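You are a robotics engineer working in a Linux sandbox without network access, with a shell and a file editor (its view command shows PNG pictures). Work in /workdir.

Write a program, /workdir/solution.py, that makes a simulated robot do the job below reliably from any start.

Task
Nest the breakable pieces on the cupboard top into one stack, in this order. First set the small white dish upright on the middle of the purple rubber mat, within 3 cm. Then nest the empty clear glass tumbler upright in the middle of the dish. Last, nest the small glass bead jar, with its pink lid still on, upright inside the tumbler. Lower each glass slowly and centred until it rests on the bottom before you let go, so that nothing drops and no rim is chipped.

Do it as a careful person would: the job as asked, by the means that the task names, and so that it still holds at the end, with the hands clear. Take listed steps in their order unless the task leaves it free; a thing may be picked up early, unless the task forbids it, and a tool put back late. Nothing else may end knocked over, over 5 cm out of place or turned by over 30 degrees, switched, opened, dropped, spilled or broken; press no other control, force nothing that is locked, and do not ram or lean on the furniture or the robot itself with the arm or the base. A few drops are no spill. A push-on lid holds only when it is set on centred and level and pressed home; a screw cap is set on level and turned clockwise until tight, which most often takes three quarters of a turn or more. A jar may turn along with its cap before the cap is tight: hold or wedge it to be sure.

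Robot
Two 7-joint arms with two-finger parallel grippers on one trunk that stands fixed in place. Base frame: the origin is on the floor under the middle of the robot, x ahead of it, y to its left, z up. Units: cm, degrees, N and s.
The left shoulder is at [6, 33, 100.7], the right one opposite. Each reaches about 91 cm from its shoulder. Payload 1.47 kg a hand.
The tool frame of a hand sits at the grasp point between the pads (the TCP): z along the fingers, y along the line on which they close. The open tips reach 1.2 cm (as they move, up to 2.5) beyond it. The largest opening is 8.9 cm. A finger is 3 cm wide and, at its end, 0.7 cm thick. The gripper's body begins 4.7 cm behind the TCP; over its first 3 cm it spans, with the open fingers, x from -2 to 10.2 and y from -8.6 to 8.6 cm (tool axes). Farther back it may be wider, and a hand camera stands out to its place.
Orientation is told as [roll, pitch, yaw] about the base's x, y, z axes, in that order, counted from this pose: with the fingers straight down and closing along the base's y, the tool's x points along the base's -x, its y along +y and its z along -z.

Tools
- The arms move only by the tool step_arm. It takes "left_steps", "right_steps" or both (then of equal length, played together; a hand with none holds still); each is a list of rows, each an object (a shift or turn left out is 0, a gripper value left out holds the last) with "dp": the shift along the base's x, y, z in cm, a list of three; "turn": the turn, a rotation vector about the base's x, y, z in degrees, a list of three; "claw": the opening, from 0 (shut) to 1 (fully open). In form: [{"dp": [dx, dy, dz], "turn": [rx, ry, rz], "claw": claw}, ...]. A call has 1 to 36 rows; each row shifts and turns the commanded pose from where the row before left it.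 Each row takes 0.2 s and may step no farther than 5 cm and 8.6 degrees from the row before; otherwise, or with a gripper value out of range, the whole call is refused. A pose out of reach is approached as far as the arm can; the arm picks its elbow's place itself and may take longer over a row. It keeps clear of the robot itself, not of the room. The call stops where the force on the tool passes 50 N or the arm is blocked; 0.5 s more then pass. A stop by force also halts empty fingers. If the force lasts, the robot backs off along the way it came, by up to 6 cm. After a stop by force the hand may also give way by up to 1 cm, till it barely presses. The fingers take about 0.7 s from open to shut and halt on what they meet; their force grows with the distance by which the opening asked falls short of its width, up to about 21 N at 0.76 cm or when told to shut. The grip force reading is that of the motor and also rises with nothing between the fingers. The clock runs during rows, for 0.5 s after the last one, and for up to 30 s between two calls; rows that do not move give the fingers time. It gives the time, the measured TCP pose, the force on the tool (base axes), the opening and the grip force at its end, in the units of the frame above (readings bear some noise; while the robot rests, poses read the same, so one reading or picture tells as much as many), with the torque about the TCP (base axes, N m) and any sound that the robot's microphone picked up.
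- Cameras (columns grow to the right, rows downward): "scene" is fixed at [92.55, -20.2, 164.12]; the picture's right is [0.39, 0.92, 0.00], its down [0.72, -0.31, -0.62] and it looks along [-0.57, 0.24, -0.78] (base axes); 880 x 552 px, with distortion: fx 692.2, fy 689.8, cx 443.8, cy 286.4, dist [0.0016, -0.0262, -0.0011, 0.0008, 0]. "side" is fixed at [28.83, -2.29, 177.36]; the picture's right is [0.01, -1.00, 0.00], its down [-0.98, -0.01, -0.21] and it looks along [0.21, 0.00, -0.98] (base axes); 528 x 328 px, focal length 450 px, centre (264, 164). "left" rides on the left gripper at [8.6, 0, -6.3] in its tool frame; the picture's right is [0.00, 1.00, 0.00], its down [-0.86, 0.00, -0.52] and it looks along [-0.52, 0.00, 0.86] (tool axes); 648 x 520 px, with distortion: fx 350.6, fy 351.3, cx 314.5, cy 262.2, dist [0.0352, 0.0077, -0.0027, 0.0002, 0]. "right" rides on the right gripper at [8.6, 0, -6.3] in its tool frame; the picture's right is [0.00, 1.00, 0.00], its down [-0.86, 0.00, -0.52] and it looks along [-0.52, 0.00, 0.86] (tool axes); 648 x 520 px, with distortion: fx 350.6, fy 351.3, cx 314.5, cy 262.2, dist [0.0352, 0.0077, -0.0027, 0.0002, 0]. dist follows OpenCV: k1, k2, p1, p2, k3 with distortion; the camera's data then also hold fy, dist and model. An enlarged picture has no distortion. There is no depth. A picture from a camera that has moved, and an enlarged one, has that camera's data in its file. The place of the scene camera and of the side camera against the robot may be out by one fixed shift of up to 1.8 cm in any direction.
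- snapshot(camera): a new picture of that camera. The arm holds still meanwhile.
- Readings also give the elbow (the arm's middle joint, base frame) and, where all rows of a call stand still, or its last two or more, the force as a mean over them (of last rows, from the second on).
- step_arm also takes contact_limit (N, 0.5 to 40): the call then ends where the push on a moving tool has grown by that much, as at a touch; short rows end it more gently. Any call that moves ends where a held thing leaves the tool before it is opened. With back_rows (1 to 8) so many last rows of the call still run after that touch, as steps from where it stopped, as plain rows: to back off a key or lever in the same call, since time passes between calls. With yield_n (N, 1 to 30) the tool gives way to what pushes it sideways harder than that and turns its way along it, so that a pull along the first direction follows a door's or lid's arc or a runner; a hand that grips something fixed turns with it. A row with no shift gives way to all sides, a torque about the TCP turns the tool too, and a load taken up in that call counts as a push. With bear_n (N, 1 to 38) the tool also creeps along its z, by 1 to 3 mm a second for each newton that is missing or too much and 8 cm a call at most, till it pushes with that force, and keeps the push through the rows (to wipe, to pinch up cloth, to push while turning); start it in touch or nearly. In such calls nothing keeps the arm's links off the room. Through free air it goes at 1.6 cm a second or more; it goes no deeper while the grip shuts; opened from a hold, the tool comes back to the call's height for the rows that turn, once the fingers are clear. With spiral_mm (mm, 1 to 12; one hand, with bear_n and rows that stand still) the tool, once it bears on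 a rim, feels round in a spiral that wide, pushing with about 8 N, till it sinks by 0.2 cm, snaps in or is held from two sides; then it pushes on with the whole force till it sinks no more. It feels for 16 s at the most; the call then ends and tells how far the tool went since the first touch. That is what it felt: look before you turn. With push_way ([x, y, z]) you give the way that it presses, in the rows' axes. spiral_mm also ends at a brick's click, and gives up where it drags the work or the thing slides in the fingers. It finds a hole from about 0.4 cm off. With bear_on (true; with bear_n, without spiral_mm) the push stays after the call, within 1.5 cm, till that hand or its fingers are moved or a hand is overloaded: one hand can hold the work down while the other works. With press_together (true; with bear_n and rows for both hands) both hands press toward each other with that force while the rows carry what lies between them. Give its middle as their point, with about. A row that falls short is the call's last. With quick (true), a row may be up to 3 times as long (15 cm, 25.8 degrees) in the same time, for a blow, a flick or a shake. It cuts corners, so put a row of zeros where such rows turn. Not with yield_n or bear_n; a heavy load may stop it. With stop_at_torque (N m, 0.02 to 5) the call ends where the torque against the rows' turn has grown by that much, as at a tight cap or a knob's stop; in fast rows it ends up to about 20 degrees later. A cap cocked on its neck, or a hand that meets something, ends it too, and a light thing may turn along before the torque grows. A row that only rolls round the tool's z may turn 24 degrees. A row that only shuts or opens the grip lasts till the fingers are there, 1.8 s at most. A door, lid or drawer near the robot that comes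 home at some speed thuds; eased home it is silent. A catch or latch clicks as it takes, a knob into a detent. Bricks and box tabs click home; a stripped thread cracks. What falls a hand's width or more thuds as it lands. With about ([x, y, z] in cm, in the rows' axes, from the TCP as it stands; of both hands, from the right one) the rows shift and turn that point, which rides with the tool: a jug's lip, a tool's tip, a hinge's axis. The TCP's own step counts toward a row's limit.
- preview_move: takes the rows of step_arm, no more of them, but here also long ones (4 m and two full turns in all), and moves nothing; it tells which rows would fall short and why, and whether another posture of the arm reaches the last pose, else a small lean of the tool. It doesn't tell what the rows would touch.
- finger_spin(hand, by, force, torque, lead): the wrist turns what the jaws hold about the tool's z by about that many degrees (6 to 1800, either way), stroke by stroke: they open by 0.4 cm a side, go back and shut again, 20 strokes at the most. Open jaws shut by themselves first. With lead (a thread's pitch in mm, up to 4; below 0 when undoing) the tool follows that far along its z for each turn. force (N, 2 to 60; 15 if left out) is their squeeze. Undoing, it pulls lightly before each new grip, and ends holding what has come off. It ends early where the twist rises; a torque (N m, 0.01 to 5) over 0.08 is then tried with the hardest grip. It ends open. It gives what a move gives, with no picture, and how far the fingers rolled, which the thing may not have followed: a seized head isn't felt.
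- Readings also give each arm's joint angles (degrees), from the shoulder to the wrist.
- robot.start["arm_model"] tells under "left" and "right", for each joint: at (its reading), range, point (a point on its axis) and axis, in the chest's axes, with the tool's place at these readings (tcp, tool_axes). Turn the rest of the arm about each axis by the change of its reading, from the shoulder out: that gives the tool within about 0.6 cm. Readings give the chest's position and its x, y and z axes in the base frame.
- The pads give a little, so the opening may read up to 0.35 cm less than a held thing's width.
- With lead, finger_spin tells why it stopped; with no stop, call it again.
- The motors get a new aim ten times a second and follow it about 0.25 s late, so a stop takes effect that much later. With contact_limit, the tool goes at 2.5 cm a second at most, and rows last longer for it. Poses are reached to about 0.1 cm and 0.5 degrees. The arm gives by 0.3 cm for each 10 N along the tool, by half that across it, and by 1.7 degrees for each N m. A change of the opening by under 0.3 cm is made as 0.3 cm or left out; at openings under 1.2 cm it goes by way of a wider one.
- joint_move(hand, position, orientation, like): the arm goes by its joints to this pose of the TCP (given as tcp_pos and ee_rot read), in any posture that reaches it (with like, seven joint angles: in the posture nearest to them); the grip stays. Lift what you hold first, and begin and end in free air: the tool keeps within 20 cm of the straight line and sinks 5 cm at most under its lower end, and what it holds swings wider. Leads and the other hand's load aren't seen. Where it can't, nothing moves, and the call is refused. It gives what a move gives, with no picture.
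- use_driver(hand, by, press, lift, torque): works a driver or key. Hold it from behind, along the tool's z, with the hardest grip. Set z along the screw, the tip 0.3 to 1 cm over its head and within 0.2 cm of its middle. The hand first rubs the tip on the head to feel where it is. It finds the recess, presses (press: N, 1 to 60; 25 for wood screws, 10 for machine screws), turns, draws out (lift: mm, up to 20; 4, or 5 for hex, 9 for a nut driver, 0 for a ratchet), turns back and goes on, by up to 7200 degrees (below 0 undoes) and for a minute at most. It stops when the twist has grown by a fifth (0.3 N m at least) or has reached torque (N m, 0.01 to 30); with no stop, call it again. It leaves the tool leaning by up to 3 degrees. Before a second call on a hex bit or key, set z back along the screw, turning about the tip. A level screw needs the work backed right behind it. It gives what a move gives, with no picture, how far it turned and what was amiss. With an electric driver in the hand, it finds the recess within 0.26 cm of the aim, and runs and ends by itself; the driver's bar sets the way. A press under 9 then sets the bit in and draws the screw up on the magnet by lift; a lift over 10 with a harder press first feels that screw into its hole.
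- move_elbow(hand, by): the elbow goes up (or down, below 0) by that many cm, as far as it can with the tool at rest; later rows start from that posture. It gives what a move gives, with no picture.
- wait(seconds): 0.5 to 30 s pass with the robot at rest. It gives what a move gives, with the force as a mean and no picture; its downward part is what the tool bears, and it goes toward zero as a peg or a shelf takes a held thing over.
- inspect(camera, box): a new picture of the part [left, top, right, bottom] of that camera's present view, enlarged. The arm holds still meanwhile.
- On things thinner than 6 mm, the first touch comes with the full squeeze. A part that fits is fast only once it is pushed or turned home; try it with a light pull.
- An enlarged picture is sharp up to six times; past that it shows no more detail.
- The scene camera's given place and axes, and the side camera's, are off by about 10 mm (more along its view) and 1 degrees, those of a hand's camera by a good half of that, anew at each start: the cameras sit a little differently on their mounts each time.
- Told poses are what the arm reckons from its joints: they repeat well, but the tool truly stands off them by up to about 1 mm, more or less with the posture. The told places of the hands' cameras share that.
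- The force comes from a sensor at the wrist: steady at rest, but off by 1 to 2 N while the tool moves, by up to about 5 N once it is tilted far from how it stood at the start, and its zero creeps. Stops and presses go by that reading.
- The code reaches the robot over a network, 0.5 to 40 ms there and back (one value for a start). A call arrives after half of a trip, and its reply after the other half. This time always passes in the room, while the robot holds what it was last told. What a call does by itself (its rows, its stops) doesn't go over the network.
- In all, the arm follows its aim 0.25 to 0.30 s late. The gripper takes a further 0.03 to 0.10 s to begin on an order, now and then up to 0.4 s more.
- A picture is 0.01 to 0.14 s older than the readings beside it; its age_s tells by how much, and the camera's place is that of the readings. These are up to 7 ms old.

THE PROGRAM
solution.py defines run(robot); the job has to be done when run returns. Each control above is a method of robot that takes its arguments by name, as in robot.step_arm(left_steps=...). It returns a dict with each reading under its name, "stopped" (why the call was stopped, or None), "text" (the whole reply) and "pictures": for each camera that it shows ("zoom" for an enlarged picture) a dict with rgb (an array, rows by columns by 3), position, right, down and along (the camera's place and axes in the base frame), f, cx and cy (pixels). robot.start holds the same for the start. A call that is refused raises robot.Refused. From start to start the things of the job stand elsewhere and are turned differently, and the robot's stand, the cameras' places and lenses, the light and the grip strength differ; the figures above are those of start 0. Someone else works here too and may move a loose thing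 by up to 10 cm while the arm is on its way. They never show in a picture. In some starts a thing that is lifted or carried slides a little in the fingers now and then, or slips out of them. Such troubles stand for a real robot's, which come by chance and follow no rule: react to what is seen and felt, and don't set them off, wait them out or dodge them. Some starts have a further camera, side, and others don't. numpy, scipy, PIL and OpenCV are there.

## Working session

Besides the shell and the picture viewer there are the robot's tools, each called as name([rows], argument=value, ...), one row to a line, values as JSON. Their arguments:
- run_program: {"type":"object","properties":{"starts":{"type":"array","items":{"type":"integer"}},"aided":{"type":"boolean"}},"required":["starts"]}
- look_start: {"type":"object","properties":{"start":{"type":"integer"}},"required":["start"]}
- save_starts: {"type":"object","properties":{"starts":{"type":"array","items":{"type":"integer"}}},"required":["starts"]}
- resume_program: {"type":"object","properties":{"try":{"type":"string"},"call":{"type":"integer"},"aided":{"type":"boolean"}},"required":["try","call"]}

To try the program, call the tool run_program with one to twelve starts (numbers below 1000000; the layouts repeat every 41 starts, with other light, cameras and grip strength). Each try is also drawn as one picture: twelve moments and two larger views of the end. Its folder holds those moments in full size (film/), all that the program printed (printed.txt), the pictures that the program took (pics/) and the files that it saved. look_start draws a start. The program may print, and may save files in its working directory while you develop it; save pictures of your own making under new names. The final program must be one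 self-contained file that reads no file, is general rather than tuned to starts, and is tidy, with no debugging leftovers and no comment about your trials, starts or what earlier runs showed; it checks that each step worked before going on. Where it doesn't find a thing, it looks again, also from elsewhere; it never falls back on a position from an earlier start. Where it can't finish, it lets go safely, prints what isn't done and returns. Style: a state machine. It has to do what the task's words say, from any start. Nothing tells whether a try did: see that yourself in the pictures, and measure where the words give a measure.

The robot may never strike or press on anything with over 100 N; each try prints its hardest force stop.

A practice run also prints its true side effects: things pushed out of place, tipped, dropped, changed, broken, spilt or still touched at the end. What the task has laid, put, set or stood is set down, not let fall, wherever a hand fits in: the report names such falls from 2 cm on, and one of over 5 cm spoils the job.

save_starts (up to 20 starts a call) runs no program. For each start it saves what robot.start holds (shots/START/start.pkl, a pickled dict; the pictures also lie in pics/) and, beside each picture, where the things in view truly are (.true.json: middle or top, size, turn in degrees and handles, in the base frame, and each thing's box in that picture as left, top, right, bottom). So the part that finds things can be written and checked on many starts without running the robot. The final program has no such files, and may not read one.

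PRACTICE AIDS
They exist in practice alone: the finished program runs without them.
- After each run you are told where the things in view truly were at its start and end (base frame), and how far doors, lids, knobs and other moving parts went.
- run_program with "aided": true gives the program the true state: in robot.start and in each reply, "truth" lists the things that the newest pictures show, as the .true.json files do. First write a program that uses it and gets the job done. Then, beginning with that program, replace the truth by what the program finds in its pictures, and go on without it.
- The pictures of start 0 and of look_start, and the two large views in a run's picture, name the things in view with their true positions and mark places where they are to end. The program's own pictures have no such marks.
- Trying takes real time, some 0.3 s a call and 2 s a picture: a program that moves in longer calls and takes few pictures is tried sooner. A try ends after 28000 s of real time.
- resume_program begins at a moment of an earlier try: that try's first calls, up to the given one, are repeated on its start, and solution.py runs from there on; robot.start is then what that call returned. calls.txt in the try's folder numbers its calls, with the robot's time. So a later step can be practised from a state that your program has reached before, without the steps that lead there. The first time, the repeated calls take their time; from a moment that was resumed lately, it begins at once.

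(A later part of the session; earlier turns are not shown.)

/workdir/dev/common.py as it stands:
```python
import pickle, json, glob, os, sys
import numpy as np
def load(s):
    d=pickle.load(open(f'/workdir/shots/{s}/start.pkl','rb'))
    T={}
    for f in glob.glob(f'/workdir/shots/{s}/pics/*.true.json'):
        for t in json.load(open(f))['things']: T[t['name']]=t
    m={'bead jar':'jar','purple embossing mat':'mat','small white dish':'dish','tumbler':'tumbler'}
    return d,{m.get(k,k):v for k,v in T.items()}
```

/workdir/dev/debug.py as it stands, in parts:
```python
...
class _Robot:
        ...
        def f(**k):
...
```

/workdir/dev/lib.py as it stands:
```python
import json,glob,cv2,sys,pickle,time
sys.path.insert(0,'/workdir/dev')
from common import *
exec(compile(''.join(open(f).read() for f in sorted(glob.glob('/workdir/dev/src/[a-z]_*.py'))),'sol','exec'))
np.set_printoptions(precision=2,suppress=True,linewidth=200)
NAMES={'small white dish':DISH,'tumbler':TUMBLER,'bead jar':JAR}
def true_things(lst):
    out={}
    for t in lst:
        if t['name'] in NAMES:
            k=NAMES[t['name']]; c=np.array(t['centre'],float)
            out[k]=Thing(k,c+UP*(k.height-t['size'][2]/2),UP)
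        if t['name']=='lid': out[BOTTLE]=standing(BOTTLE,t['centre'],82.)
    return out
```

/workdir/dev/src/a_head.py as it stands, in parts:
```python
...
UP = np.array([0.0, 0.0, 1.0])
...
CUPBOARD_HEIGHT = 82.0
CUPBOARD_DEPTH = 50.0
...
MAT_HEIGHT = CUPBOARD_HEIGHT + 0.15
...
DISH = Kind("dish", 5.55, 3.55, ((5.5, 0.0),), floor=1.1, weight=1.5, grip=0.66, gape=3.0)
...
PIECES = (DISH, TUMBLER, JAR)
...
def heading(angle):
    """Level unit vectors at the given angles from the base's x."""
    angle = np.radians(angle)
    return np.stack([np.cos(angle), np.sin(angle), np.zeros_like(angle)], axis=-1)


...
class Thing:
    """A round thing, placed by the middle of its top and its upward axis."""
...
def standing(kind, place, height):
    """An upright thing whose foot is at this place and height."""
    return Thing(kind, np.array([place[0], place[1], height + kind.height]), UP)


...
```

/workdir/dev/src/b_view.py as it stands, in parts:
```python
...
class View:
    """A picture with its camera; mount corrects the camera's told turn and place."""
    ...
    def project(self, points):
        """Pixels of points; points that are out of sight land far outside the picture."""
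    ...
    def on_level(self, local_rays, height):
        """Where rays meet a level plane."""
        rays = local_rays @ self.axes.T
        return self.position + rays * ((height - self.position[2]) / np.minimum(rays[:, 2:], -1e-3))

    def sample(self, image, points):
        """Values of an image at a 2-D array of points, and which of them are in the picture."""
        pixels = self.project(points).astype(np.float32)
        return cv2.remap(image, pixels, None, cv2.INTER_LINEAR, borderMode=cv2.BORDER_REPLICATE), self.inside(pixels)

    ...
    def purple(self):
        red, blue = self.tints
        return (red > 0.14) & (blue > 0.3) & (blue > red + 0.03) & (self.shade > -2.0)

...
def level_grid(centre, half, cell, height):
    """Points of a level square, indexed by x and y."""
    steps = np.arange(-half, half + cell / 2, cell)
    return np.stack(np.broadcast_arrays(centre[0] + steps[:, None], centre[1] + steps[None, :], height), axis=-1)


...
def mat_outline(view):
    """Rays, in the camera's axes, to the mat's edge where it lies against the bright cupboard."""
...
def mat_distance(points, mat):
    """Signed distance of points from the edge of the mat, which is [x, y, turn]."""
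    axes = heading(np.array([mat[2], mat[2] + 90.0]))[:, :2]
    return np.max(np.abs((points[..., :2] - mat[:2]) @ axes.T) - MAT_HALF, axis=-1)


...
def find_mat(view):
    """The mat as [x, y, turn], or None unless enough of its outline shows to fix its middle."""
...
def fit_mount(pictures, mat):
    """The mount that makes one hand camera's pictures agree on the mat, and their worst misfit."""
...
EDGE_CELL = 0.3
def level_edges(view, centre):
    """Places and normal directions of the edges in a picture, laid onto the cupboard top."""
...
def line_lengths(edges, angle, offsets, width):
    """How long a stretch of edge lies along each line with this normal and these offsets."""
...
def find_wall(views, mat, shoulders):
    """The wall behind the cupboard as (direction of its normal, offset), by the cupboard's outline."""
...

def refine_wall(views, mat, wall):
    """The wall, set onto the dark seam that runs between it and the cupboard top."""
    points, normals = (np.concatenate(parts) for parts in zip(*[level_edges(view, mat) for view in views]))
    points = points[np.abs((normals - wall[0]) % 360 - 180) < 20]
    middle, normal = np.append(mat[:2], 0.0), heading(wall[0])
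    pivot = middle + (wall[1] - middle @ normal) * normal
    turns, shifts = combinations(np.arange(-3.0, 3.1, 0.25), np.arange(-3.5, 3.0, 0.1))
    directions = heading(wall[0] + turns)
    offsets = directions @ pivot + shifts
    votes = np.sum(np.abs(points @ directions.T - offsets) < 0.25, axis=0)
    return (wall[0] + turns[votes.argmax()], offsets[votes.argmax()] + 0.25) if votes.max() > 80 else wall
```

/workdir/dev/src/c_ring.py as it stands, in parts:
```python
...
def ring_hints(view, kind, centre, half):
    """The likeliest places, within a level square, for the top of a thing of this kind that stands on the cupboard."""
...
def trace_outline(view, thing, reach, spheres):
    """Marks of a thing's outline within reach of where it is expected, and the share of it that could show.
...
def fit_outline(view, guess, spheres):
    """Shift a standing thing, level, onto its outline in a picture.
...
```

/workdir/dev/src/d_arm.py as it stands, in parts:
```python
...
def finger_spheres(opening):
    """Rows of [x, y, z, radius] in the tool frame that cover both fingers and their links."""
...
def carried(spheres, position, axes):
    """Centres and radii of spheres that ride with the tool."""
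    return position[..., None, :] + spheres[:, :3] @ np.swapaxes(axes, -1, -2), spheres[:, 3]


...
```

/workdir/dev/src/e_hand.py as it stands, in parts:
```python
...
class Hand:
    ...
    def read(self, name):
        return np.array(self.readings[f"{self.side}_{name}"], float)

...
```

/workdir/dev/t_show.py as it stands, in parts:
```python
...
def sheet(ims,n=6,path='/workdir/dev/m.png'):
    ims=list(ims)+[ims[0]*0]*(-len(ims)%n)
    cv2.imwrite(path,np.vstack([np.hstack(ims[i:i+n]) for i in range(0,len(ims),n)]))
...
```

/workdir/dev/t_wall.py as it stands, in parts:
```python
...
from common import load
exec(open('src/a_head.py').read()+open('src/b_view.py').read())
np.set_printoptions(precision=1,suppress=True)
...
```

View /workdir/dev/m.png

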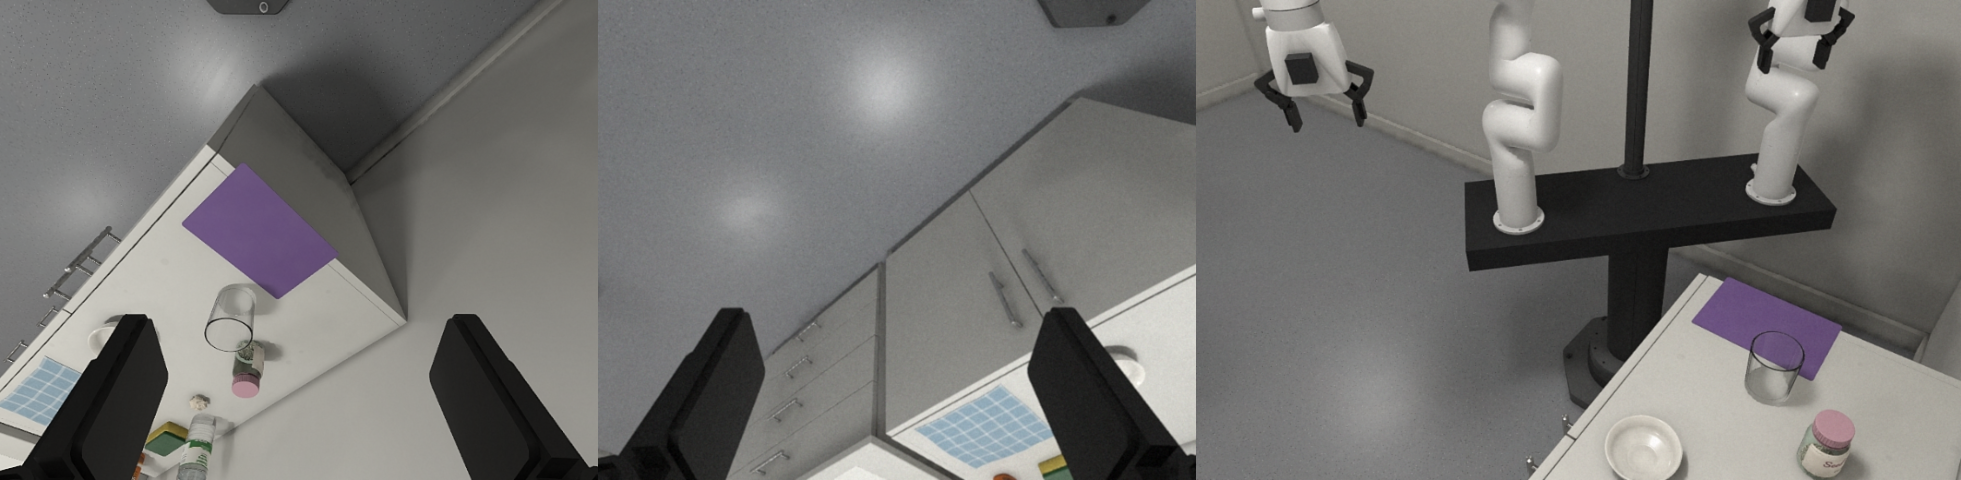

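```bash
cd /workdir/dev; cat > t_wall3.py <<'E'
from lib import *
S=sorted(int(x) for x in os.listdir('../shots') if x.isdigit())
SH=np.array([[6,33,100],[6,-33,100.]]); R={}
for s in S:
    d,T=load(s)
    views=[View(d['pictures'][k]) for k in('left','right','scene')]
    mats=[find_mat(v) for v in views]
    m=next((x for x in mats if x is not None),None)
    if m is None: print(s,'no mat'); continue
    w=find_wall(views,m,SH)
    R.setdefault(s%41,[]).append((s,w,np.linalg.norm(m[:2]-T['mat']['centre'][:2]),sum(x is not None for x in mats)))
for k,r in sorted(R.items()): print(k,*['%d:(%.0f %.0f) e%.1f n%d |'%(s,*w,e,n) if w else '%d None'%s for s,w,e,n in r])
E
timeout 570 python t_wall3.py
```

```text
0 0:(45 66) e0.7 n3 | 1025:(45 65) e0.3 n3 | 1066:(45 66) e0.4 n3 |
1 1:(45 76) e1.0 n3 | 1026:(45 77) e0.3 n3 | 1067:(45 75) e0.9 n3 |
2 2:(45 80) e0.7 n3 | 1027:(45 81) e1.1 n3 | 1068:(44 82) e1.5 n2 |
3 3:(45 70) e0.6 n3 | 1028:(44 72) e0.5 n3 | 1069:(46 70) e0.7 n3 |
4 4:(45 83) e0.9 n3 | 1029:(44 82) e0.7 n2 | 1070:(46 81) e0.6 n3 |
5 5:(44 76) e1.2 n3 | 1030:(45 75) e0.9 n3 | 1071:(42 78) e0.6 n2 |
6 6:(44 81) e0.5 n2 | 1031:(46 78) e0.3 n3 | 1072:(45 80) e0.2 n3 |
7 7:(45 70) e0.4 n2 | 1032:(44 71) e0.5 n3 | 1073:(46 70) e0.3 n2 |
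8 8:(90 51) e0.2 n3 | 1033:(90 49) e1.3 n3 | 1074:(90 51) e0.4 n3 |
9 9:(45 74) e1.0 n3 | 1034:(44 76) e0.7 n3 | 1075:(45 74) e0.3 n2 |
10 10:(45 71) e0.8 n3 | 1035:(46 68) e0.5 n3 | 1076:(46 70) e0.8 n3 |
11 11:(45 80) e0.6 n3 | 1036:(46 79) e0.9 n3 | 1077:(45 79) e0.7 n3 |
12 12:(46 71) e0.4 n3 | 94:(45 71) e0.1 n3 | 1037:(46 70) e0.9 n2 | 1078:(45 71) e1.0 n2 |
13 13:(45 79) e1.0 n3 | 1038:(44 81) e1.4 n3 | 1079:(45 80) e0.5 n3 |
14 14:(45 75) e0.8 n2 | 1039:(45 77) e0.3 n3 | 1080:(46 75) e0.2 n3 |
15 15:(45 74) e0.5 n3 | 1040:(44 77) e0.7 n3 | 1081:(45 75) e0.3 n3 |
16 16:(45 75) e0.6 n3 | 1000:(47 73) e0.6 n2 | 1041:(46 75) e0.4 n2 | 1082:(44 77) e0.2 n3 |
17 17:(45 80) e0.8 n2 | 1001:(45 80) e0.5 n3 | 1042:(45 79) e0.2 n2 | 1083:(46 78) e1.2 n2 |
18 18:(45 67) e1.0 n3 | 1002:(46 65) e0.8 n3 | 1043:(45 67) e0.5 n3 | 1084:(45 65) e0.6 n3 |
19 19:(45 87) e0.8 n2 | 1003:(46 85) e0.9 n3 | 1044:(45 84) e0.4 n3 | 1085:(45 85) e1.1 n3 |
20 20:(44 76) e1.2 n3 | 1004:(46 75) e0.3 n3 | 1045:(44 77) e0.5 n3 | 1086:(45 75) e1.1 n3 |
21 21:(45 70) e0.5 n2 | 1005:(45 70) e0.4 n2 | 1046:(45 70) e0.7 n3 | 1087:(45 71) e0.7 n3 |
22 22:(44 82) e0.6 n3 | 1006:(44 81) e1.1 n3 | 1047:(45 81) e1.1 n3 | 1088:(44 81) e0.5 n3 |
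23 23:(45 75) e0.8 n3 | 1007:(45 75) e0.5 n2 | 1048:(45 75) e0.5 n3 | 1089:(46 75) e0.9 n3 |
24 24:(46 78) e1.0 n2 | 1008:(44 81) e0.4 n3 | 1049:(46 79) e0.8 n2 | 1090:(46 78) e1.1 n3 |
25 25:(43 83) e0.8 n3 | 1009:(45 80) e1.3 n2 | 1050:(46 78) e0.7 n3 | 1091:(45 81) e0.5 n3 |
26 26:(44 81) e1.1 n3 | 1010:(45 81) e0.8 n3 | 1051:(44 81) e0.3 n3 | 1092:(45 80) e1.0 n3 |
27 27:(45 85) e0.8 n3 | 1011:(46 84) e2.0 n3 | 1052:(46 86) e0.4 n2 | 1093:(45 85) e1.0 n3 |
28 28:(45 65) e1.1 n2 | 1012:(45 65) e0.3 n2 | 1053:(45 65) e0.5 n2 | 1094:(45 66) e0.8 n3 |
29 29:(1 69) e1.1 n3 | 1013:(1 69) e0.8 n3 | 1054:(359 72) e1.4 n2 | 1095:(0 68) e0.9 n2 |
30 30:(46 80) e0.5 n3 | 1014:(44 82) e1.4 n3 | 1055:(45 81) e0.5 n3 | 1096:(45 80) e0.9 n2 |
31 31:(46 84) e0.7 n3 | 1015:(44 85) e0.4 n3 | 1056:(44 86) e1.0 n3 | 1097:(45 85) e0.4 n2 |
32 32:(45 70) e1.6 n3 | 1016:(45 70) e1.5 n3 | 1057:(44 72) e0.9 n3 | 1098:(45 69) e0.8 n3 |
33 33:(46 69) e0.5 n2 | 1017:(45 69) e0.6 n3 | 1058:(45 69) e0.3 n3 |
34 34:(89 57) e0.4 n2 | 1018:(90 55) e0.1 n2 | 1059:(90 55) e0.5 n2 |
35 35:(45 81) e1.3 n2 | 1019:(45 81) e0.6 n2 | 1060:(46 81) e1.1 n2 |
36 36:(44 70) e0.5 n3 | 1020:(45 69) e1.0 n3 | 1061:(44 70) e1.4 n3 |
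37 37:(46 64) e1.0 n3 | 1021:(44 66) e0.7 n3 | 1062:(46 63) e0.9 n3 |
38 38:(45 78) e1.0 n3 | 1022:(48 76) e0.3 n2 | 1063:(315 70) e0.7 n2 |
39 39:(45 70) e0.2 n3 | 1023:(46 69) e0.3 n3 | 1064:(45 70) e0.8 n3 |
40 40:(46 69) e0.5 n3 | 1024:(44 73) e0.5 n3 | 1065:(45 71) e0.6 n2 |
```

```bash
cd /workdir/dev; cat > t_wall4.py <<'E'
from lib import *
TRUE={0:65,1:75,2:80,3:70,4:82,5:75,6:80,7:70,9:75,10:70,11:80,12:70,13:80,14:75,15:75,16:75,17:80,18:65,19:85,20:75,21:70,22:80,23:75,24:80,25:80,26:80,27:85,28:65,30:80,31:85,32:70,33:70,35:80,36:70,37:65,38:80,39:70,40:70}
TRUE={k:(45,v) for k,v in TRUE.items()}; TRUE.update({8:(90,50),34:(90,55),29:(0,70)})
S=sorted(int(x) for x in os.listdir('../shots') if x.isdigit())
SH=np.array([[6,33,100],[6,-33,100.]])
def start(s):
    d,T=load(s)
    views=[View(d['pictures'][k]) for k in('left','right','scene')]
    return views,next(x for x in map(find_mat,views) if x is not None)
if __name__=='__main__':
  out=[]
  for s in S:
    views,mat=start(s)
    edges = [level_edges(view, mat) for view in views]
    offsets = np.arange(-60.0, 60.1, 0.5); depth=100; middle = np.append(mat[:2], 0.0); lengths = {}
    for angle in range(180):
        each = [line_lengths((points - middle, normals), float(angle), offsets, 2) for points, normals in edges]
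        lengths[angle] = sum(ndimage.maximum_filter1d(np.clip(length - 12.0, 0, 35), 9) for length in each)
        lengths[angle + 180] = lengths[angle][::-1]
    r=[]
    for angle, length in lengths.items():
        normal = heading(float(angle))
        nearest = max(np.max((SH - middle) @ normal) + 10.0, 5.0)
        allowed = (offsets[depth:] > nearest) & (offsets[depth:] < CUPBOARD_DEPTH - 3.0)
        score = allowed * np.sqrt(length[depth:] * length[:-depth]) + allowed * 0.3 * lengths[(angle + 90) % 360].max()
        score = ndimage.uniform_filter1d(score, 5); i=score.argmax()
        r.append((angle,score.max(),offsets[depth:][i]+middle@normal,length[depth:][i],length[:-depth][i]))
    r=np.array(r); ok=np.abs((r[:,0]-TRUE[s%41][0]+180)%360-180)<10
    a=r[ok][r[ok][:,1].argmax()]; b=r[~ok][r[~ok][:,1].argmax()]
    out.append((b[1]/a[1],s,a,b))
  for o in sorted(out,key=lambda o:-o[0])[:25]: print('%.2f'%o[0],o[1],o[1]%41,o[2].round(),o[3].round())
E
timeout 570 python t_wall4.py
```

```text
1.00 1063 38 [ 46.  78.  80.  35. 105.] [315.  78.  70.  50.  46.]
0.85 19 19 [ 45.  98.  87.  59. 103.] [314.  84.  70.  39.  70.]
0.85 1009 25 [ 45. 106.  80.  70. 105.] [313.  90.  74.  52.  70.]
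0.83 1054 29 [359.  94.  72.  79.  86.] [270.  78.  70.  47.  65.]
0.82 1007 23 [ 45. 106.  75.  70. 104.] [315.  87.  67.  50.  70.]
0.82 28 28 [ 45. 101.  65.  70.  91.] [315.  82.  72.  45.  70.]
0.80 1071 5 [ 42. 107.  78.  70. 105.] [313.  86.  66.  40.  70.]
0.79 1043 18 [45. 97. 67. 70. 84.] [314.  77.  77.  39.  70.]
0.78 1075 9 [ 45. 106.  74.  70. 105.] [313.  82.  72.  46.  56.]
0.77 1000 16 [ 47. 107.  73.  70. 105.] [313.  83.  72.  42.  62.]
0.77 1042 17 [ 45. 105.  79.  70. 100.] [315.  81.  66.  40.  70.]
0.77 1095 29 [  0. 100.  68.  96.  70.] [270.  77.  67.  44.  62.]
0.77 35 35 [ 45. 107.  81.  70. 105.] [316.  82.  68.  36.  70.]
0.77 1019 35 [ 45. 107.  81.  70. 105.] [313.  82.  67.  39.  70.]
0.77 29 29 [ 1. 99. 69. 90. 70.] [270.  76.  70.  39.  68.]
0.77 1013 29 [ 1. 92. 69. 79. 70.] [270.  70.  69.  39.  56.]
0.76 1029 4 [ 44. 102.  82.  70. 105.] [316.  77.  63.  40.  52.]
0.75 14 14 [ 45. 107.  75.  70. 105.] [313.  80.  71.  34.  70.]
0.73 7 7 [ 45. 107.  70.  70. 105.] [312.  78.  71.  34.  68.]
0.73 21 21 [ 45. 107.  70.  70. 105.] [316.  78.  70.  32.  70.]
0.73 1060 35 [ 46. 107.  81.  70. 105.] [316.  78.  70.  34.  70.]
0.73 1053 28 [ 45. 107.  65.  70. 105.] [310.  77.  71.  38.  54.]
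0.73 1073 7 [ 46. 107.  70.  70. 105.] [309.  77.  66.  51.  54.]
0.72 1040 15 [ 44. 120.  77. 104. 105.] [35. 86. 80. 51. 87.]
0.72 5 5 [ 44. 134.  76. 105. 105.] [55. 96. 67. 74. 96.]
```

```bash
cd /workdir/dev; cat > t_wall5.py <<'E'
from t_wall4 import *
if not os.path.exists('/tmp/edges.pkl'):
    E={}
    for s in S:
        views,mat=start(s); E[s]=([level_edges(v,mat) for v in views],mat)
    pickle.dump(E,open('/tmp/edges.pkl','wb'))
E=pickle.load(open('/tmp/edges.pkl','rb'))
if __name__=='__main__':
  ims=[]
  for s in map(int,sys.argv[1:]):
    edges,mat=E[s]; im=np.full((500,500,3),255,np.uint8)
    for (p,n),c in zip(edges,((0,0,255),(0,160,0),(255,0,0))):
        q=((p[:,:2]-mat[:2])/0.302+250).astype(int).clip(0,499); im[499-q[:,0],499-q[:,1]]=c
    cv2.putText(im,str(s),(5,20),0,.7,(0,0,0),2); cv2.rectangle(im,(0,0),(499,499),(0,0,0)); ims.append(im)
  cv2.imwrite('m.png',np.vstack([np.hstack(ims[i:i+3]) for i in (0,3)]))
E
python t_wall5.py 1063 19 1009 1054 28 8
```

```text
(no output)
```

View /workdir/dev/m.png

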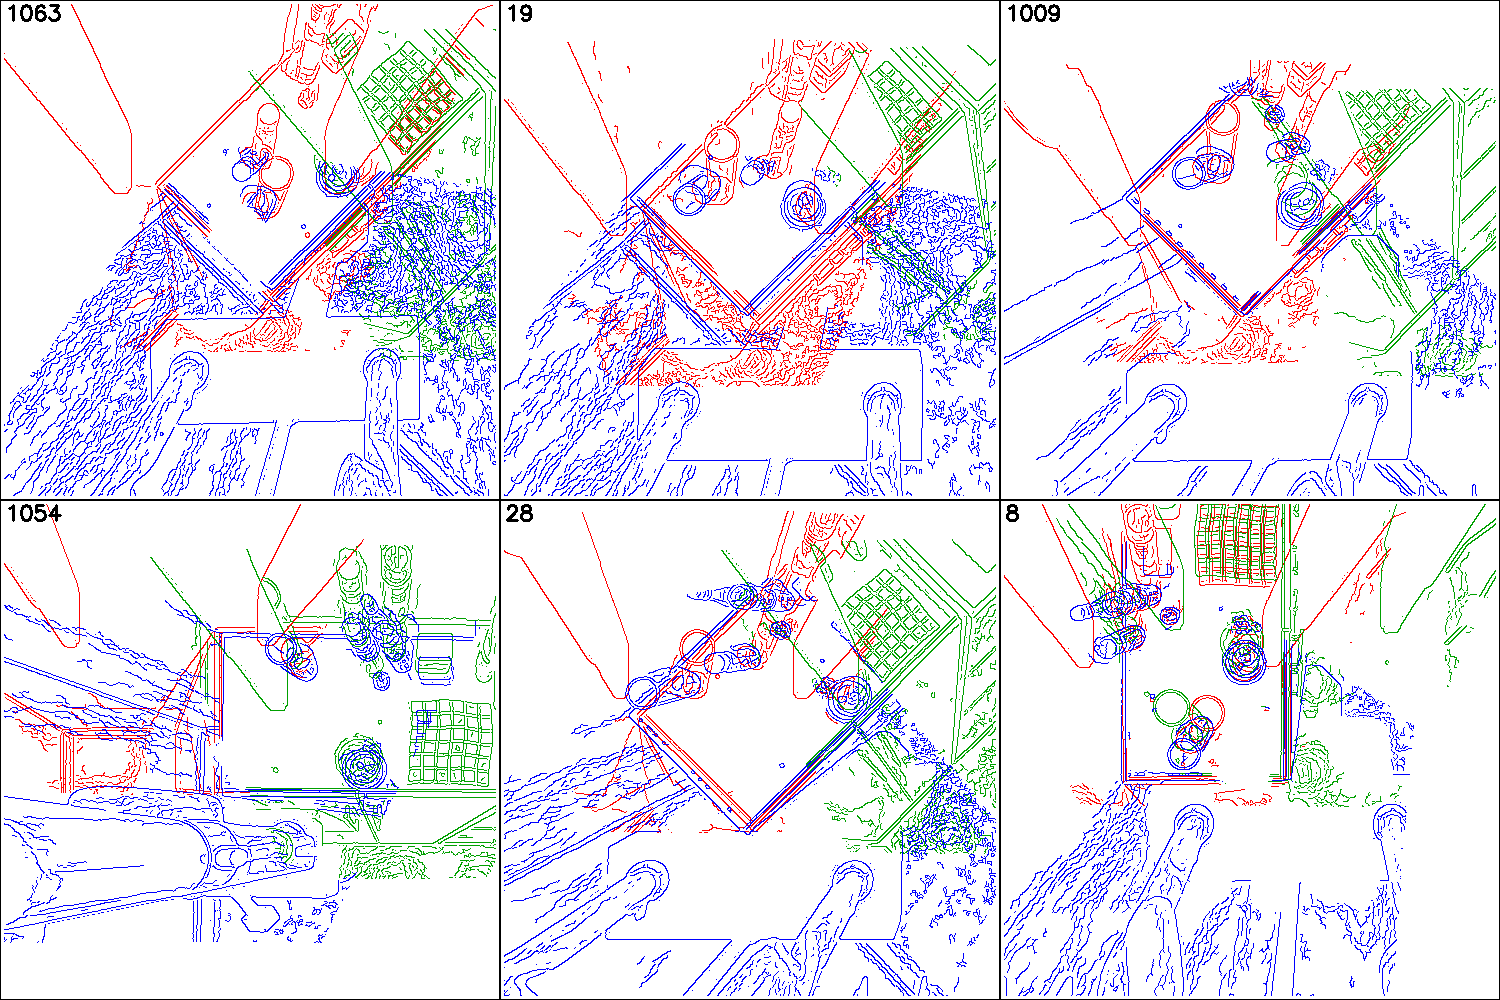

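```bash
cd /workdir/dev; cat > t_wall6.py <<'E'
from t_wall4 import *
def level_edges(view, centre):
    grid = level_grid(centre, 75.0, EDGE_CELL, CUPBOARD_HEIGHT)
    shade, seen = view.sample(view.shade, grid)
    mat = view.sample(view.purple.astype(np.uint8), grid)[0].astype(bool)
    black = ndimage.maximum_filter(shade, 5) < -1.2
    usable = ndimage.binary_erosion(seen & ~mat, iterations=3) & ~ndimage.maximum_filter(black, 17)
    lit = ndimage.maximum_filter(shade, 7) > -0.6
    slopes = [ndimage.gaussian_filter(shade, 1.0, order=order) for order in ((0, 1), (1, 0))]
    edges = cv2.Canny(*[np.clip(2000 * slope, -3e4, 3e4).astype(np.int16) for slope in slopes], 8, 20, L2gradient=True)
    keep = (edges > 0) & usable & lit
    return grid[keep], np.degrees(np.arctan2(slopes[0][keep], slopes[1][keep]))
def line_lengths(edges, angle, offsets, width):
    points, normals = edges
    points = points[np.abs((normals - angle) % 360 - 180) < 12]
    along = np.round(points @ heading(angle + 90.0) / 1.5).astype(int)
    across = np.round((points @ heading(angle) - offsets[0]) / (offsets[1] - offsets[0])).astype(int)
    keep = (across >= 0) & (across < len(offsets))
    hits = np.zeros((len(offsets), 301), bool)
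    hits[across[keep], along[keep].clip(-150, 150) + 150] = True
    hits = ndimage.maximum_filter1d(hits, width, axis=0)
    return 1.5 * ndimage.binary_opening(hits, np.ones((1, 4), bool)).sum(axis=1)
if __name__=='__main__':
  out=[]; E={}
  for s in S:
    views,mat=start(s)
    edges = [level_edges(view, mat) for view in views]; E[s]=(edges,mat)
    offsets = np.arange(-60.0, 60.1, 0.5); depth=100; middle = np.append(mat[:2], 0.0); lengths = {}
    for angle in range(360):
        each = [line_lengths((points - middle, normals), float(angle), offsets, 2) for points, normals in edges]
        lengths[angle] = sum(ndimage.maximum_filter1d(np.clip(length - 6.0, 0, 35), 9) for length in each)
    r=[]
    for angle, length in lengths.items():
        normal = heading(float(angle)); front=lengths[(angle+180)%360][::-1]
        nearest = max(np.max((SH - middle) @ normal) + 10.0, 5.0)
        allowed = (offsets[depth:] > nearest) & (offsets[depth:] < CUPBOARD_DEPTH - 3.0)
        score = allowed * np.sqrt(length[depth:] * front[:-depth])
        score = ndimage.uniform_filter1d(score, 5); i=score.argmax()
        r.append((angle,score.max(),offsets[depth:][i]+middle@normal,length[depth:][i],front[:-depth][i]))
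    r=np.array(r); ok=np.abs((r[:,0]-TRUE[s%41][0]+180)%360-180)<20
    a=r[ok][r[ok][:,1].argmax()]; b=r[~ok][r[~ok][:,1].argmax()]
    p=middle+heading(float(TRUE[s%41][0]))*(TRUE[s%41][1]-middle@heading(float(TRUE[s%41][0])))
    out.append((b[1]/a[1],s,a,b,(a[0]-TRUE[s%41][0]+180)%360-180,a[2]-p@heading(a[0])))
  pickle.dump(E,open('/tmp/edges.pkl','wb'))
  for o in sorted(out,key=lambda o:-o[0])[:15]: print('%.2f'%o[0],o[1],o[1]%41,o[2].round(),o[3].round())
  print(np.percentile([o[4] for o in out],[0,5,50,95,100]),np.percentile([o[5] for o in out],[0,5,50,95,100]),np.percentile([o[2][1] for o in out],[0,5,50,95,100]))
E
timeout 570 python t_wall6.py
```

```text
0.60 19 19 [45. 56. 85. 40. 72.] [315.  34.  72.  16.  70.]
0.57 1068 2 [46. 62. 81. 44. 90.] [315.  35.  69.  18.  70.]
0.52 1071 5 [ 45.  80.  76.  60. 105.] [313.  41.  63.  27.  62.]
0.48 1054 29 [ 0. 67. 72. 50. 80.] [270.  32.  70.  15.  70.]
0.42 35 35 [ 45.  80.  81.  60. 105.] [313.  33.  63.  24.  46.]
0.42 1029 4 [ 44.  85.  82.  70. 105.] [316.  35.  61.  30.  40.]
0.41 1036 11 [46. 92. 78. 98. 97.] [317.  37.  71.  15. 102.]
0.40 1060 35 [ 45.  86.  82.  70. 105.] [312.  35.  64.  26.  46.]
0.40 1064 39 [ 45.  99.  70. 104.  94.] [316.  40.  69.  15. 105.]
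0.39 20 20 [ 44. 102.  76. 103. 103.] [314.  40.  69.  22.  69.]
0.39 1007 23 [ 44.  84.  76.  70. 102.] [314.  33.  64.  28.  39.]
0.39 1000 16 [ 46.  80.  72.  62. 105.] [308.  31.  69.  30.  33.]
0.38 1058 33 [ 45.  99.  69.  94. 105.] [316.  38.  85.  15. 104.]
0.36 1073 7 [ 45.  83.  72.  66. 103.] [307.  30.  65.  24.  38.]
0.35 29 29 [ 0. 74. 69. 86. 70.] [270.  26.  70.   9.  77.]
[-2. -1.  0.  1.  1.] [-2.19 -1.53 -0.3   1.43  2.23] [ 56.33  69.32  90.47 104.75 105.  ]
```

```bash
cd /workdir/dev; python - <<'E'
p='src/b_view.py'; s=open(p).read()
a=s.index('def level_edges'); b=s.index('def refine_wall')
s=s[:a]+'''def level_edges(view, centre):
    """Places and normal directions of the edges in a picture, laid onto the cupboard top; the black fingers are left out."""
    grid = level_grid(centre, 75.0, EDGE_CELL, CUPBOARD_HEIGHT)
    shade, seen = view.sample(view.shade, grid)
    usable = ndimage.binary_erosion(seen & ~view.sample(view.purple.astype(np.uint8), grid)[0].astype(bool), iterations=3)
    by_black = ndimage.minimum_filter(ndimage.maximum_filter(shade, 5), 17) < -1.2
    lit = ndimage.maximum_filter(shade, 7) > -0.6
    slopes = [ndimage.gaussian_filter(shade, 1.0, order=order) for order in ((0, 1), (1, 0))]
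    edges = cv2.Canny(*[np.clip(2000 * slope, -3e4, 3e4).astype(np.int16) for slope in slopes], 8, 20, L2gradient=True)
    keep = (edges > 0) & usable & lit & ~by_black
    return grid[keep], np.degrees(np.arctan2(slopes[0][keep], slopes[1][keep]))


def line_lengths(points, normals, angle, offsets):
    """How long a stretch of edge, darker on its far side, lies along each line with this normal and these offsets."""
    points = points[np.abs((normals - angle) % 360 - 180) < 12]
    along = np.round(points @ heading(angle + 90.0) / 1.5).astype(int)
    across = np.round((points @ heading(angle) - offsets[0]) / (offsets[1] - offsets[0])).astype(int)
    keep = (across >= 0) & (across < len(offsets))
    hits = np.zeros((len(offsets), 301), bool)
    hits[across[keep], along[keep].clip(-150, 150) + 150] = True
    unbroken = ndimage.binary_opening(ndimage.maximum_filter1d(hits, 2, axis=0), np.ones((1, 4), bool))
    return ndimage.maximum_filter1d(np.clip(1.5 * unbroken.sum(axis=1) - 6.0, 0, 35), 9)


def find_wall(views, mat, shoulders):
    """The wall as (direction of its normal, offset), by the back and front edges of the cupboard top; or None."""
    edges = [level_edges(view, mat) for view in views]
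    middle, offsets, angles = np.append(mat[:2], 0.0), np.arange(0.0, CUPBOARD_DEPTH + 0.1, 0.5), np.arange(360.0)
    back = np.array([sum(line_lengths(points - middle, normals, angle, offsets) for points, normals in edges) for angle in angles])
    front = np.roll(back, 180, axis=0)[:, ::-1]
    nearest = np.maximum(np.max(heading(angles) @ (shoulders - middle).T, axis=1) + 10.0, 5.0)
    allowed = (offsets > nearest[:, None]) & (offsets < CUPBOARD_DEPTH - 3.0)
    score = ndimage.uniform_filter(allowed * np.sqrt(back * front), (3, 5), mode=("wrap", "constant"))
    row, column = np.unravel_index(score.argmax(), score.shape)
    return (angles[row], offsets[column] + middle @ heading(angles[row])) if score.max() > 25.0 else None


'''+s[b:]
open(p,'w').write(s)
E
cat > t_wall7.py <<'E'
from t_wall4 import *
def pic(f):
    j=json.load(open(f)); j['rgb']=cv2.imread(f[:-4]+'png')[:,:,::-1]; return j
def err(w,mat,s):
    a,o=TRUE[s%41]; m=np.append(mat[:2],0); p=m+heading(float(a))*(o-m@heading(float(a)))
    return (w[0]-a+180)%360-180, w[1]-p@heading(w[0])
if __name__=='__main__':
  R=[]
  for s in S:
    views,mat=start(s); t=time.time(); w=find_wall(views,mat,SH); R.append((*err(w,mat,s),time.time()-t))
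    if abs(R[-1][0])>2 or abs(R[-1][1])>2.2: print(s,R[-1])
  print(np.percentile(R,[0,5,50,95,100],axis=0))
E
timeout 500 python t_wall7.py; cat ../runs/025_start1063/pics/007_left.json; cat t_show.py; cat t_in3.py
```

```text
1060 (np.float64(0.0), np.float64(2.229008818458368), 0.8592474460601807)
[[-1.   -2.08  0.82]
 [-1.   -1.27  0.83]
 [ 0.   -0.19  0.9 ]
 [ 1.    1.31  0.99]
 [ 1.    2.23  1.15]]
{"position": [53.67, 10.13, 124.66], "right": [-0.4356, -0.9001, 0.0038], "down": [-0.8978, 0.4342, -0.0737], "along": [0.0647, -0.0355, -0.9973], "f": 350.6, "cx": 314.5, "cy": 262.2, "fy": 351.3, "dist": [0.0352, 0.0077, -0.0027, 0.0002, 0], "model": "radial", "age_s": 0.047}from lib import *
def tile(v,th,f=None,marks=None,size=300,margin=1.6):
    c=v.project(th.top); r=th.kind.ring*margin/v.pixel_size(th.top)
    M=np.array([[size/2/r,0,size/2-c[0]*size/2/r],[0,size/2/r,size/2-c[1]*size/2/r]])
    im=cv2.warpAffine(v.picture['rgb'][:,:,::-1].copy(),M,(size,size),flags=cv2.INTER_CUBIC)
    def dots(P,col):
        for q in v.project(P)@M[:,:2].T+M[:,2]:
            if np.abs(q).max()<3000: cv2.circle(im,tuple(np.round(q).astype(int)),1,col,-1)
    if f is not None: dots(f.top+f.kind.ring*ring_spokes(f.axis,24),(0,200,0))
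    if marks is not None: dots(marks,(0,0,255))
    return im
def sheet(ims,n=6,path='/workdir/dev/m.png'):
    ims=list(ims)+[ims[0]*0]*(-len(ims)%n)
    cv2.imwrite(path,np.vstack([np.hstack(ims[i:i+n]) for i in range(0,len(ims),n)]))
if __name__=='__main__':
    ims=[]
    for s in (6,17,21,29,31):
        out,pics,wall=pickle.load(open(f'/workdir/runs/008_start{s}/survey.pkl','rb'))
        for side in('left','right'):
            P=[o for o in out if o[0]==side]
            mount,mat,mis=fit_mount([o[2] for o in P if o[1]!='d'],find_mat(View(P[0][2])))
            L=[o for o in P if DISH in true_things(o[3])]
            o=min(L,key=lambda o:np.linalg.norm(o[2]['position']-true_things(o[3])[DISH].top))
            v=View(o[2],mount); g=standing(DISH,true_things(o[3])[DISH].top,82.)
            rays,sight,marked=ring_marks(v,g,.5,NO_SPHERES)
            ims.append(tile(v,g,g,(v.position+rays)[marked]))
    for n in('d1','d2','d3','d4','d5'):
        o=pickle.load(open(f'/workdir/runs/006_start32/{n}.pkl','rb')); v=View(o['pic']); 
        T=o['truth']; T=T if isinstance(T,list) else list(T.values())
        g=true_things(T)[DISH]; ims.append(tile(v,g))
    sheet(ims,5)
from t_show import *
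KN={x.name:x for x in PIECES}
ims=[]; k=KN[sys.argv[1]]
for arg in sys.argv[2:]:
    run,ns=arg.split(':'); S=pickle.load(open('../runs/'+run+'/shots.pkl','rb')); T={}
    for s in S:
        T.update(true_things(s['truth'] or []))
        if str(s['n']) not in ns.split(','): continue
        v=View(s['pic'],s['mount']); im=s['pic']['rgb'][:,:,::-1].copy()
        sp=carried(finger_spheres(s['opening']),*s['pose'])
        f=fit_outline(v,T[k],sp); tr,ins=trace_outline(v,f.thing,.25,sp)
        spk,r,d=outline(v.position,f.thing)
        raw=im.copy()
        for q,ok in zip(v.project(f.thing.top+(r+np.nan_to_num(tr))[:,None]*spk-d[:,None]*f.thing.axis),np.isfinite(tr)): cv2.circle(im,tuple(np.round(q).astype(int)),1,(0,0,255) if ok else (255,0,0),-1)
        print(run,s['n'],s['state'],f.thing.top-T[k].top,'%.2f/%.2f'%(f.support,f.in_sight),s['opening'])
        cv2.putText(im,f"{run} {s['n']} {s['state']}",(5,25),0,.7,(0,200,0),2)
        ims.append(im)
sheet(ims,3)
```

```bash
cd /workdir/dev; cat > t_in4.py <<'E'
from t_show import *
KN={x.name:x for x in PIECES}
ims=[]; k=KN[sys.argv[1]]
for arg in sys.argv[2:]:
    run,ns=arg.split(':'); S=pickle.load(open('../runs/'+run+'/shots.pkl','rb')); T={}
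    for s in S:
        T.update(true_things(s['truth'] or []))
        if str(s['n']) not in ns.split(','): continue
        v=View(s['pic'],s['mount']); im=s['pic']['rgb'][:,:,::-1].copy()
        sp=carried(finger_spheres(s['opening']),*s['pose'])
        f=fit_outline(v,T[k],sp); (rays,_,_),ins=trace_outline(v,f.thing,.25,sp)
        for q in v.project(v.position+rays): cv2.circle(im,tuple(np.round(q).astype(int)),1,(0,0,255),-1)
        for q in v.project(T[k].rim): cv2.circle(im,tuple(np.round(q).astype(int)),2,(0,200,0),-1)
        print(run,s['n'],s['state'],T[k].top,f.thing.top-T[k].top,'%.2f/%.2f'%(f.support,f.in_sight),s['opening'],s['mount'])
        cv2.putText(im,f"{run} {s['n']} {s['state']}",(5,25),0,.7,(0,200,0),2)
        ims.append(im)
sheet(ims,3)
E
python t_in4.py dish 025_start1061:28,36,38,47,50,53; sed -n 1,7p ../runs/025_start1061/log.txt | cut -c1-200; tail -1 ../runs/025_start1061/log.txt
```

```text
025_start1061 28 survey [62.4  -6.8  85.55] [-0.32 -0.16  0.  ] 0.96/1.00 8.88 [-0.02 -0.   -0.01  0.21 -1.16 -0.32]
025_start1061 36 approach [62.4  -6.8  85.55] [0.34 0.59 0.  ] 0.56/1.00 2.97 [-0.02 -0.   -0.01  0.21 -1.16 -0.32]
025_start1061 38 approach [62.4  -6.8  85.55] [0.15 0.95 0.  ] 0.41/0.94 2.97 [-0.02 -0.   -0.01  0.21 -1.16 -0.32]
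025_start1061 47 look_again [ 61.9  -16.5   85.55] [0.11 0.31 0.  ] 0.66/1.00 8.88 [-0.02 -0.   -0.01  0.21 -1.16 -0.32]
025_start1061 50 look_again [ 61.9  -16.5   85.55] [0.17 0.02 0.  ] 0.77/1.00 8.88 [-0.02 -0.   -0.01  0.21 -1.16 -0.32]
025_start1061 53 look_again [ 61.9  -16.5   85.55] [-0.1   0.33  0.  ] 0.73/1.00 8.88 [-0.02 -0.   -0.01  0.21 -1.16 -0.32]
   0.0 #0 orient None
   7.5 #2 calibrate None
  19.4 #12 calibrate None left [ 48.89   4.29 115.15] az -41 lean 15 [36. -4. -3. 95.  2. 73. 42.]
  36.4 #25 calibrate None right [ 41.91   1.12 115.16] az 37 lean 15 [ 36.  -8.   8. 100.  -1.  73. -42.]
  36.4 #25 choose None right [ 41.91   1.12 115.16] az 37 lean 15 [ 36.  -8.   8. 100.  -1.  73. -42.]
  36.4 #25 survey None right [ 41.91   1.12 115.16] az 37 lean 15 [ 36.  -8.   8. 100.  -1.  73. -42.]
  40.4    #28 seen dish [-0.32 -0.16  0.  ] d53 | tumbler [-0.19 -0.21  0.  ] d55 | jar [-0.36  0.02  0.05] d49 | bottle [ 98.86 -11.77 103.8 ] d45 |
 271.5 end; real 463 s wall (np.float64(45.0), np.float64(69.2214633523332)) [array([0.  , 0.02, 0.01, 0.  , 0.95, 0.64]), array([-0.02, -0.  , -0.01,  0.21, -1.16, -0.32])]
```

View /workdir/dev/m.png

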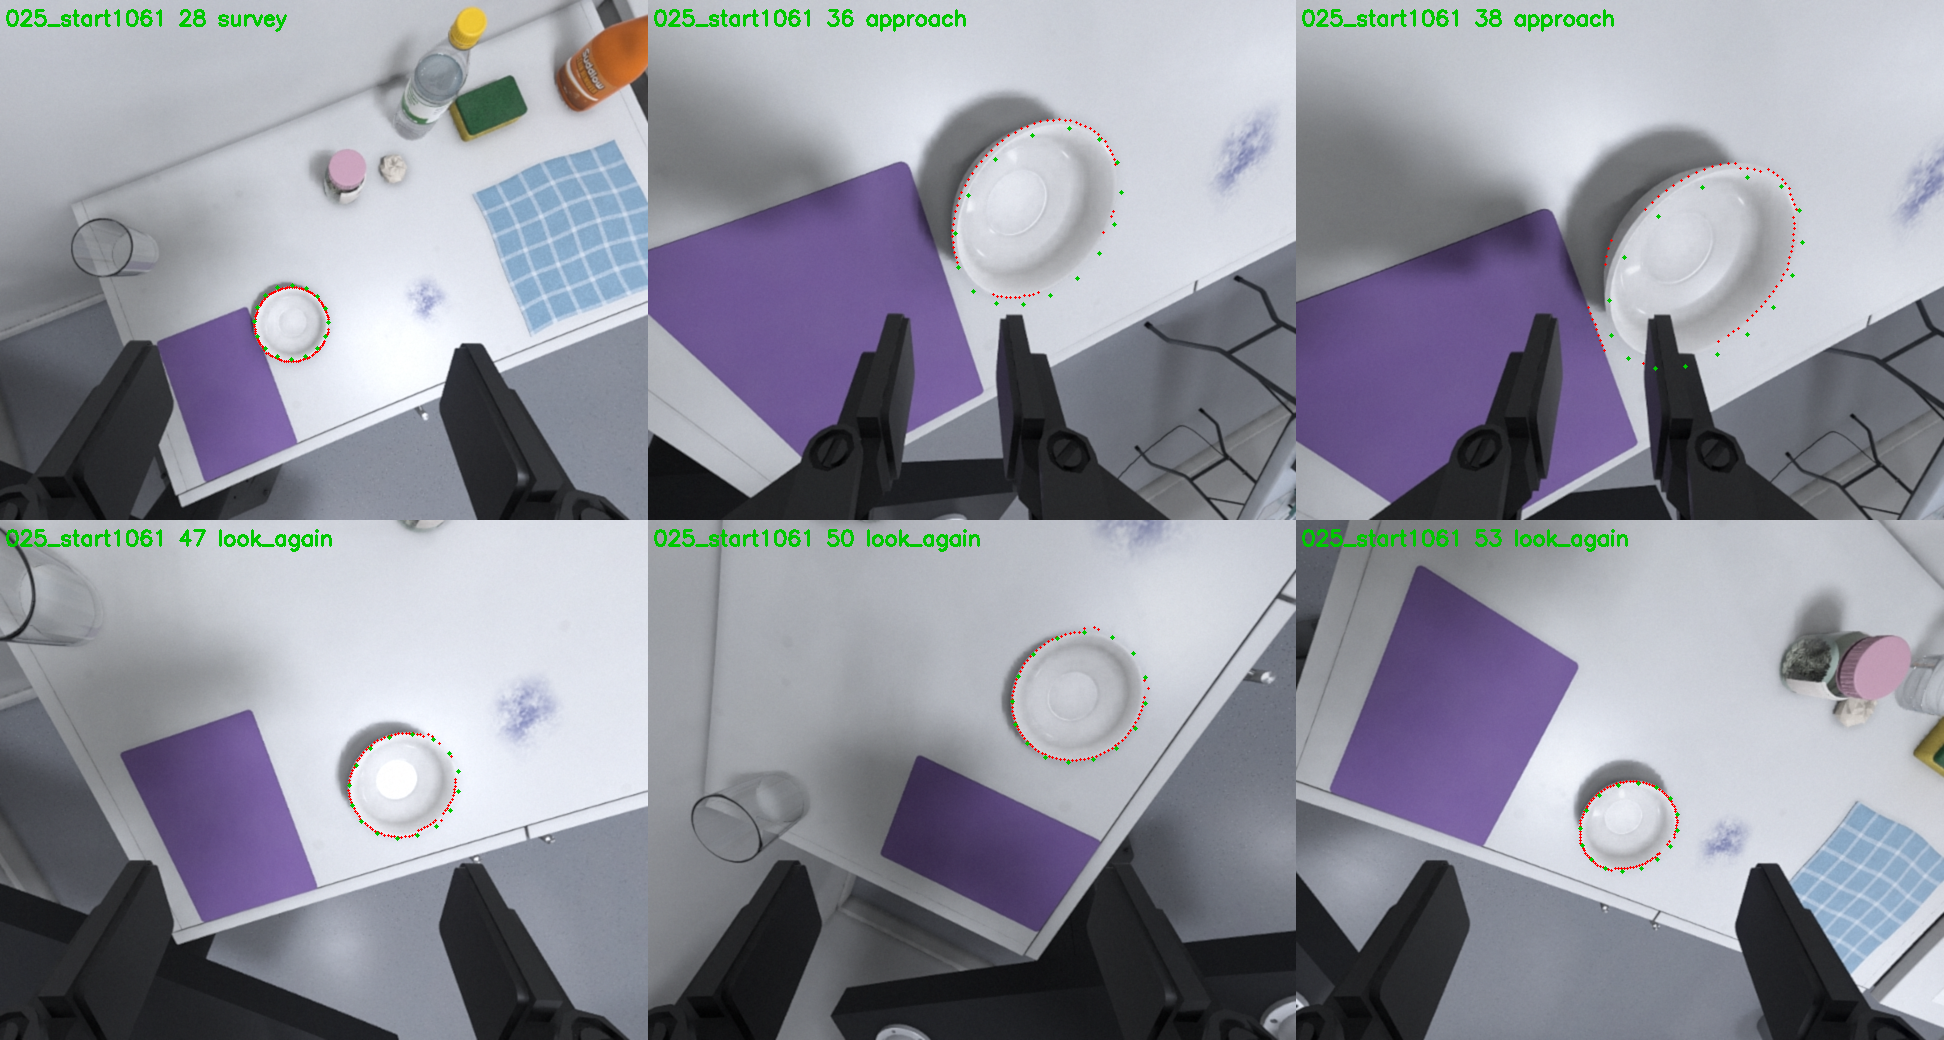

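```bash
cd /workdir/dev; cat > t_x.py <<'E'
from t_wall7 import *
from t_show import sheet
S_=pickle.load(open('../runs/025_start1061/shots.pkl','rb'))
for s in S_:
    if s['n'] in (47,50,53):
        v=View(s['pic'],s['mount']); sp=carried(finger_spheres(s['opening']),*s['pose'])
        for h in ring_hints(v,DISH,np.array([62.5,-5.9]),16.):
            f=fit_outline(v,Thing(DISH,h,UP),sp); print(s['n'],h,f.thing.top,f.support,f.in_sight)
        f=fit_outline(v,standing(DISH,[62.55,-5.85],82.),sp); print('old',f.support,f.in_sight)
F=sorted(glob.glob('../runs/025_start1061/pics/0[0-2]*_[lr]*.json'))[2:8]; print(F)
ims=[]
for side in('left','right'):
    P=[pic(f) for f in F if side in f]
    m,mat,mis=fit_mount(P,np.array([48.4,-1.6,44.])); print(m,mat,mis)
    for p in P:
        v=View(p,m); im=p['rgb'][:,:,::-1].copy(); r=mat_outline(v); e=v.on_level(r,MAT_HEIGHT); d=mat_distance(e,mat)
        print(v.position,v.axes[:,2],len(r),np.percentile(d,[5,50,95]))
        for q,x in zip(v.project(e),d): cv2.circle(im,tuple(np.round(q).astype(int)),2,(0,0,255) if abs(x)>.08 else (0,200,0),-1)
        ims.append(im)
sheet(ims,3)
E
python t_x.py
```

```text
47 [ 41.   -18.4   85.55] [ 40.9  -18.86  85.55] 0.3020833333333333 1.0
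47 [58.6  -5.   85.55] [58.6  -5.   85.55] 0.0 1.0
47 [64.4  -4.8  85.55] [64.44 -5.15 85.55] 0.125 1.0
47 [60.8  -4.6  85.55] [60.8  -4.6  85.55] 0.0 1.0
47 [ 44.   -18.    85.55] [ 44.37 -18.27  85.55] 0.15625 1.0
old 0.14583333333333334 1.0
50 [ 53.4  -12.    85.55] [ 53.32 -12.47  85.55] 0.15625 1.0
50 [68.2  -6.6  85.55] [68.89 -6.97 85.55] 0.125 1.0
50 [ 65.8  -25.6   85.55] [ 66.12 -26.28  85.55] 0.16666666666666666 0.6041666666666666
50 [ 51.2  -13.    85.55] [ 51.35 -12.98  85.55] 0.13541666666666666 1.0
50 [53.   -9.6  85.55] [53.   -9.6  85.55] 0.0 1.0
old 0.0 1.0
53 [55.   -5.4  85.55] [54.81 -5.48 85.55] 0.07291666666666667 1.0
53 [ 62.   -16.4   85.55] [ 61.8  -16.17  85.55] 0.7291666666666666 1.0
53 [62.8  -4.6  85.55] [63.02 -4.77 85.55] 0.11458333333333333 1.0
53 [59.4  -4.6  85.55] [59.4  -4.6  85.55] 0.0 1.0
53 [ 57.8  -10.4   85.55] [ 57.59 -10.11  85.55] 0.125 1.0
old 0.11458333333333333 1.0
['../runs/025_start1061/pics/007_left.json', '../runs/025_start1061/pics/011_left.json', '../runs/025_start1061/pics/014_left.json', '../runs/025_start1061/pics/023_right.json', '../runs/025_start1061/pics/027_right.json']
[0.   0.02 0.01 0.   0.95 0.64] [48.41 -1.71 43.96] 0.034478261268914956
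[ 44.65  -0.04 123.89] [ 0.04 -0.06 -1.  ] 174 [-0.05 -0.02  0.09]
[ 39.36 -11.29 122.5 ] [ 0.17  0.36 -0.92] 163 [-0.05 -0.01  0.02]
[ 54.96   6.7  122.49] [-0.33 -0.25 -0.91] 151 [-0.05  0.    0.06]
[-0.01 -0.01 -0.01  0.71 -0.88 -0.35] [48.3  -1.7  44.52] 0.028534497890622568
[ 47.18  -3.5  124.97] [ 0.03  0.04 -1.  ] 164 [-0.06 -0.02  0.09]
[ 56.94 -12.63 122.53] [-0.33  0.27 -0.9 ] 160 [-0.06  0.    0.07]
```

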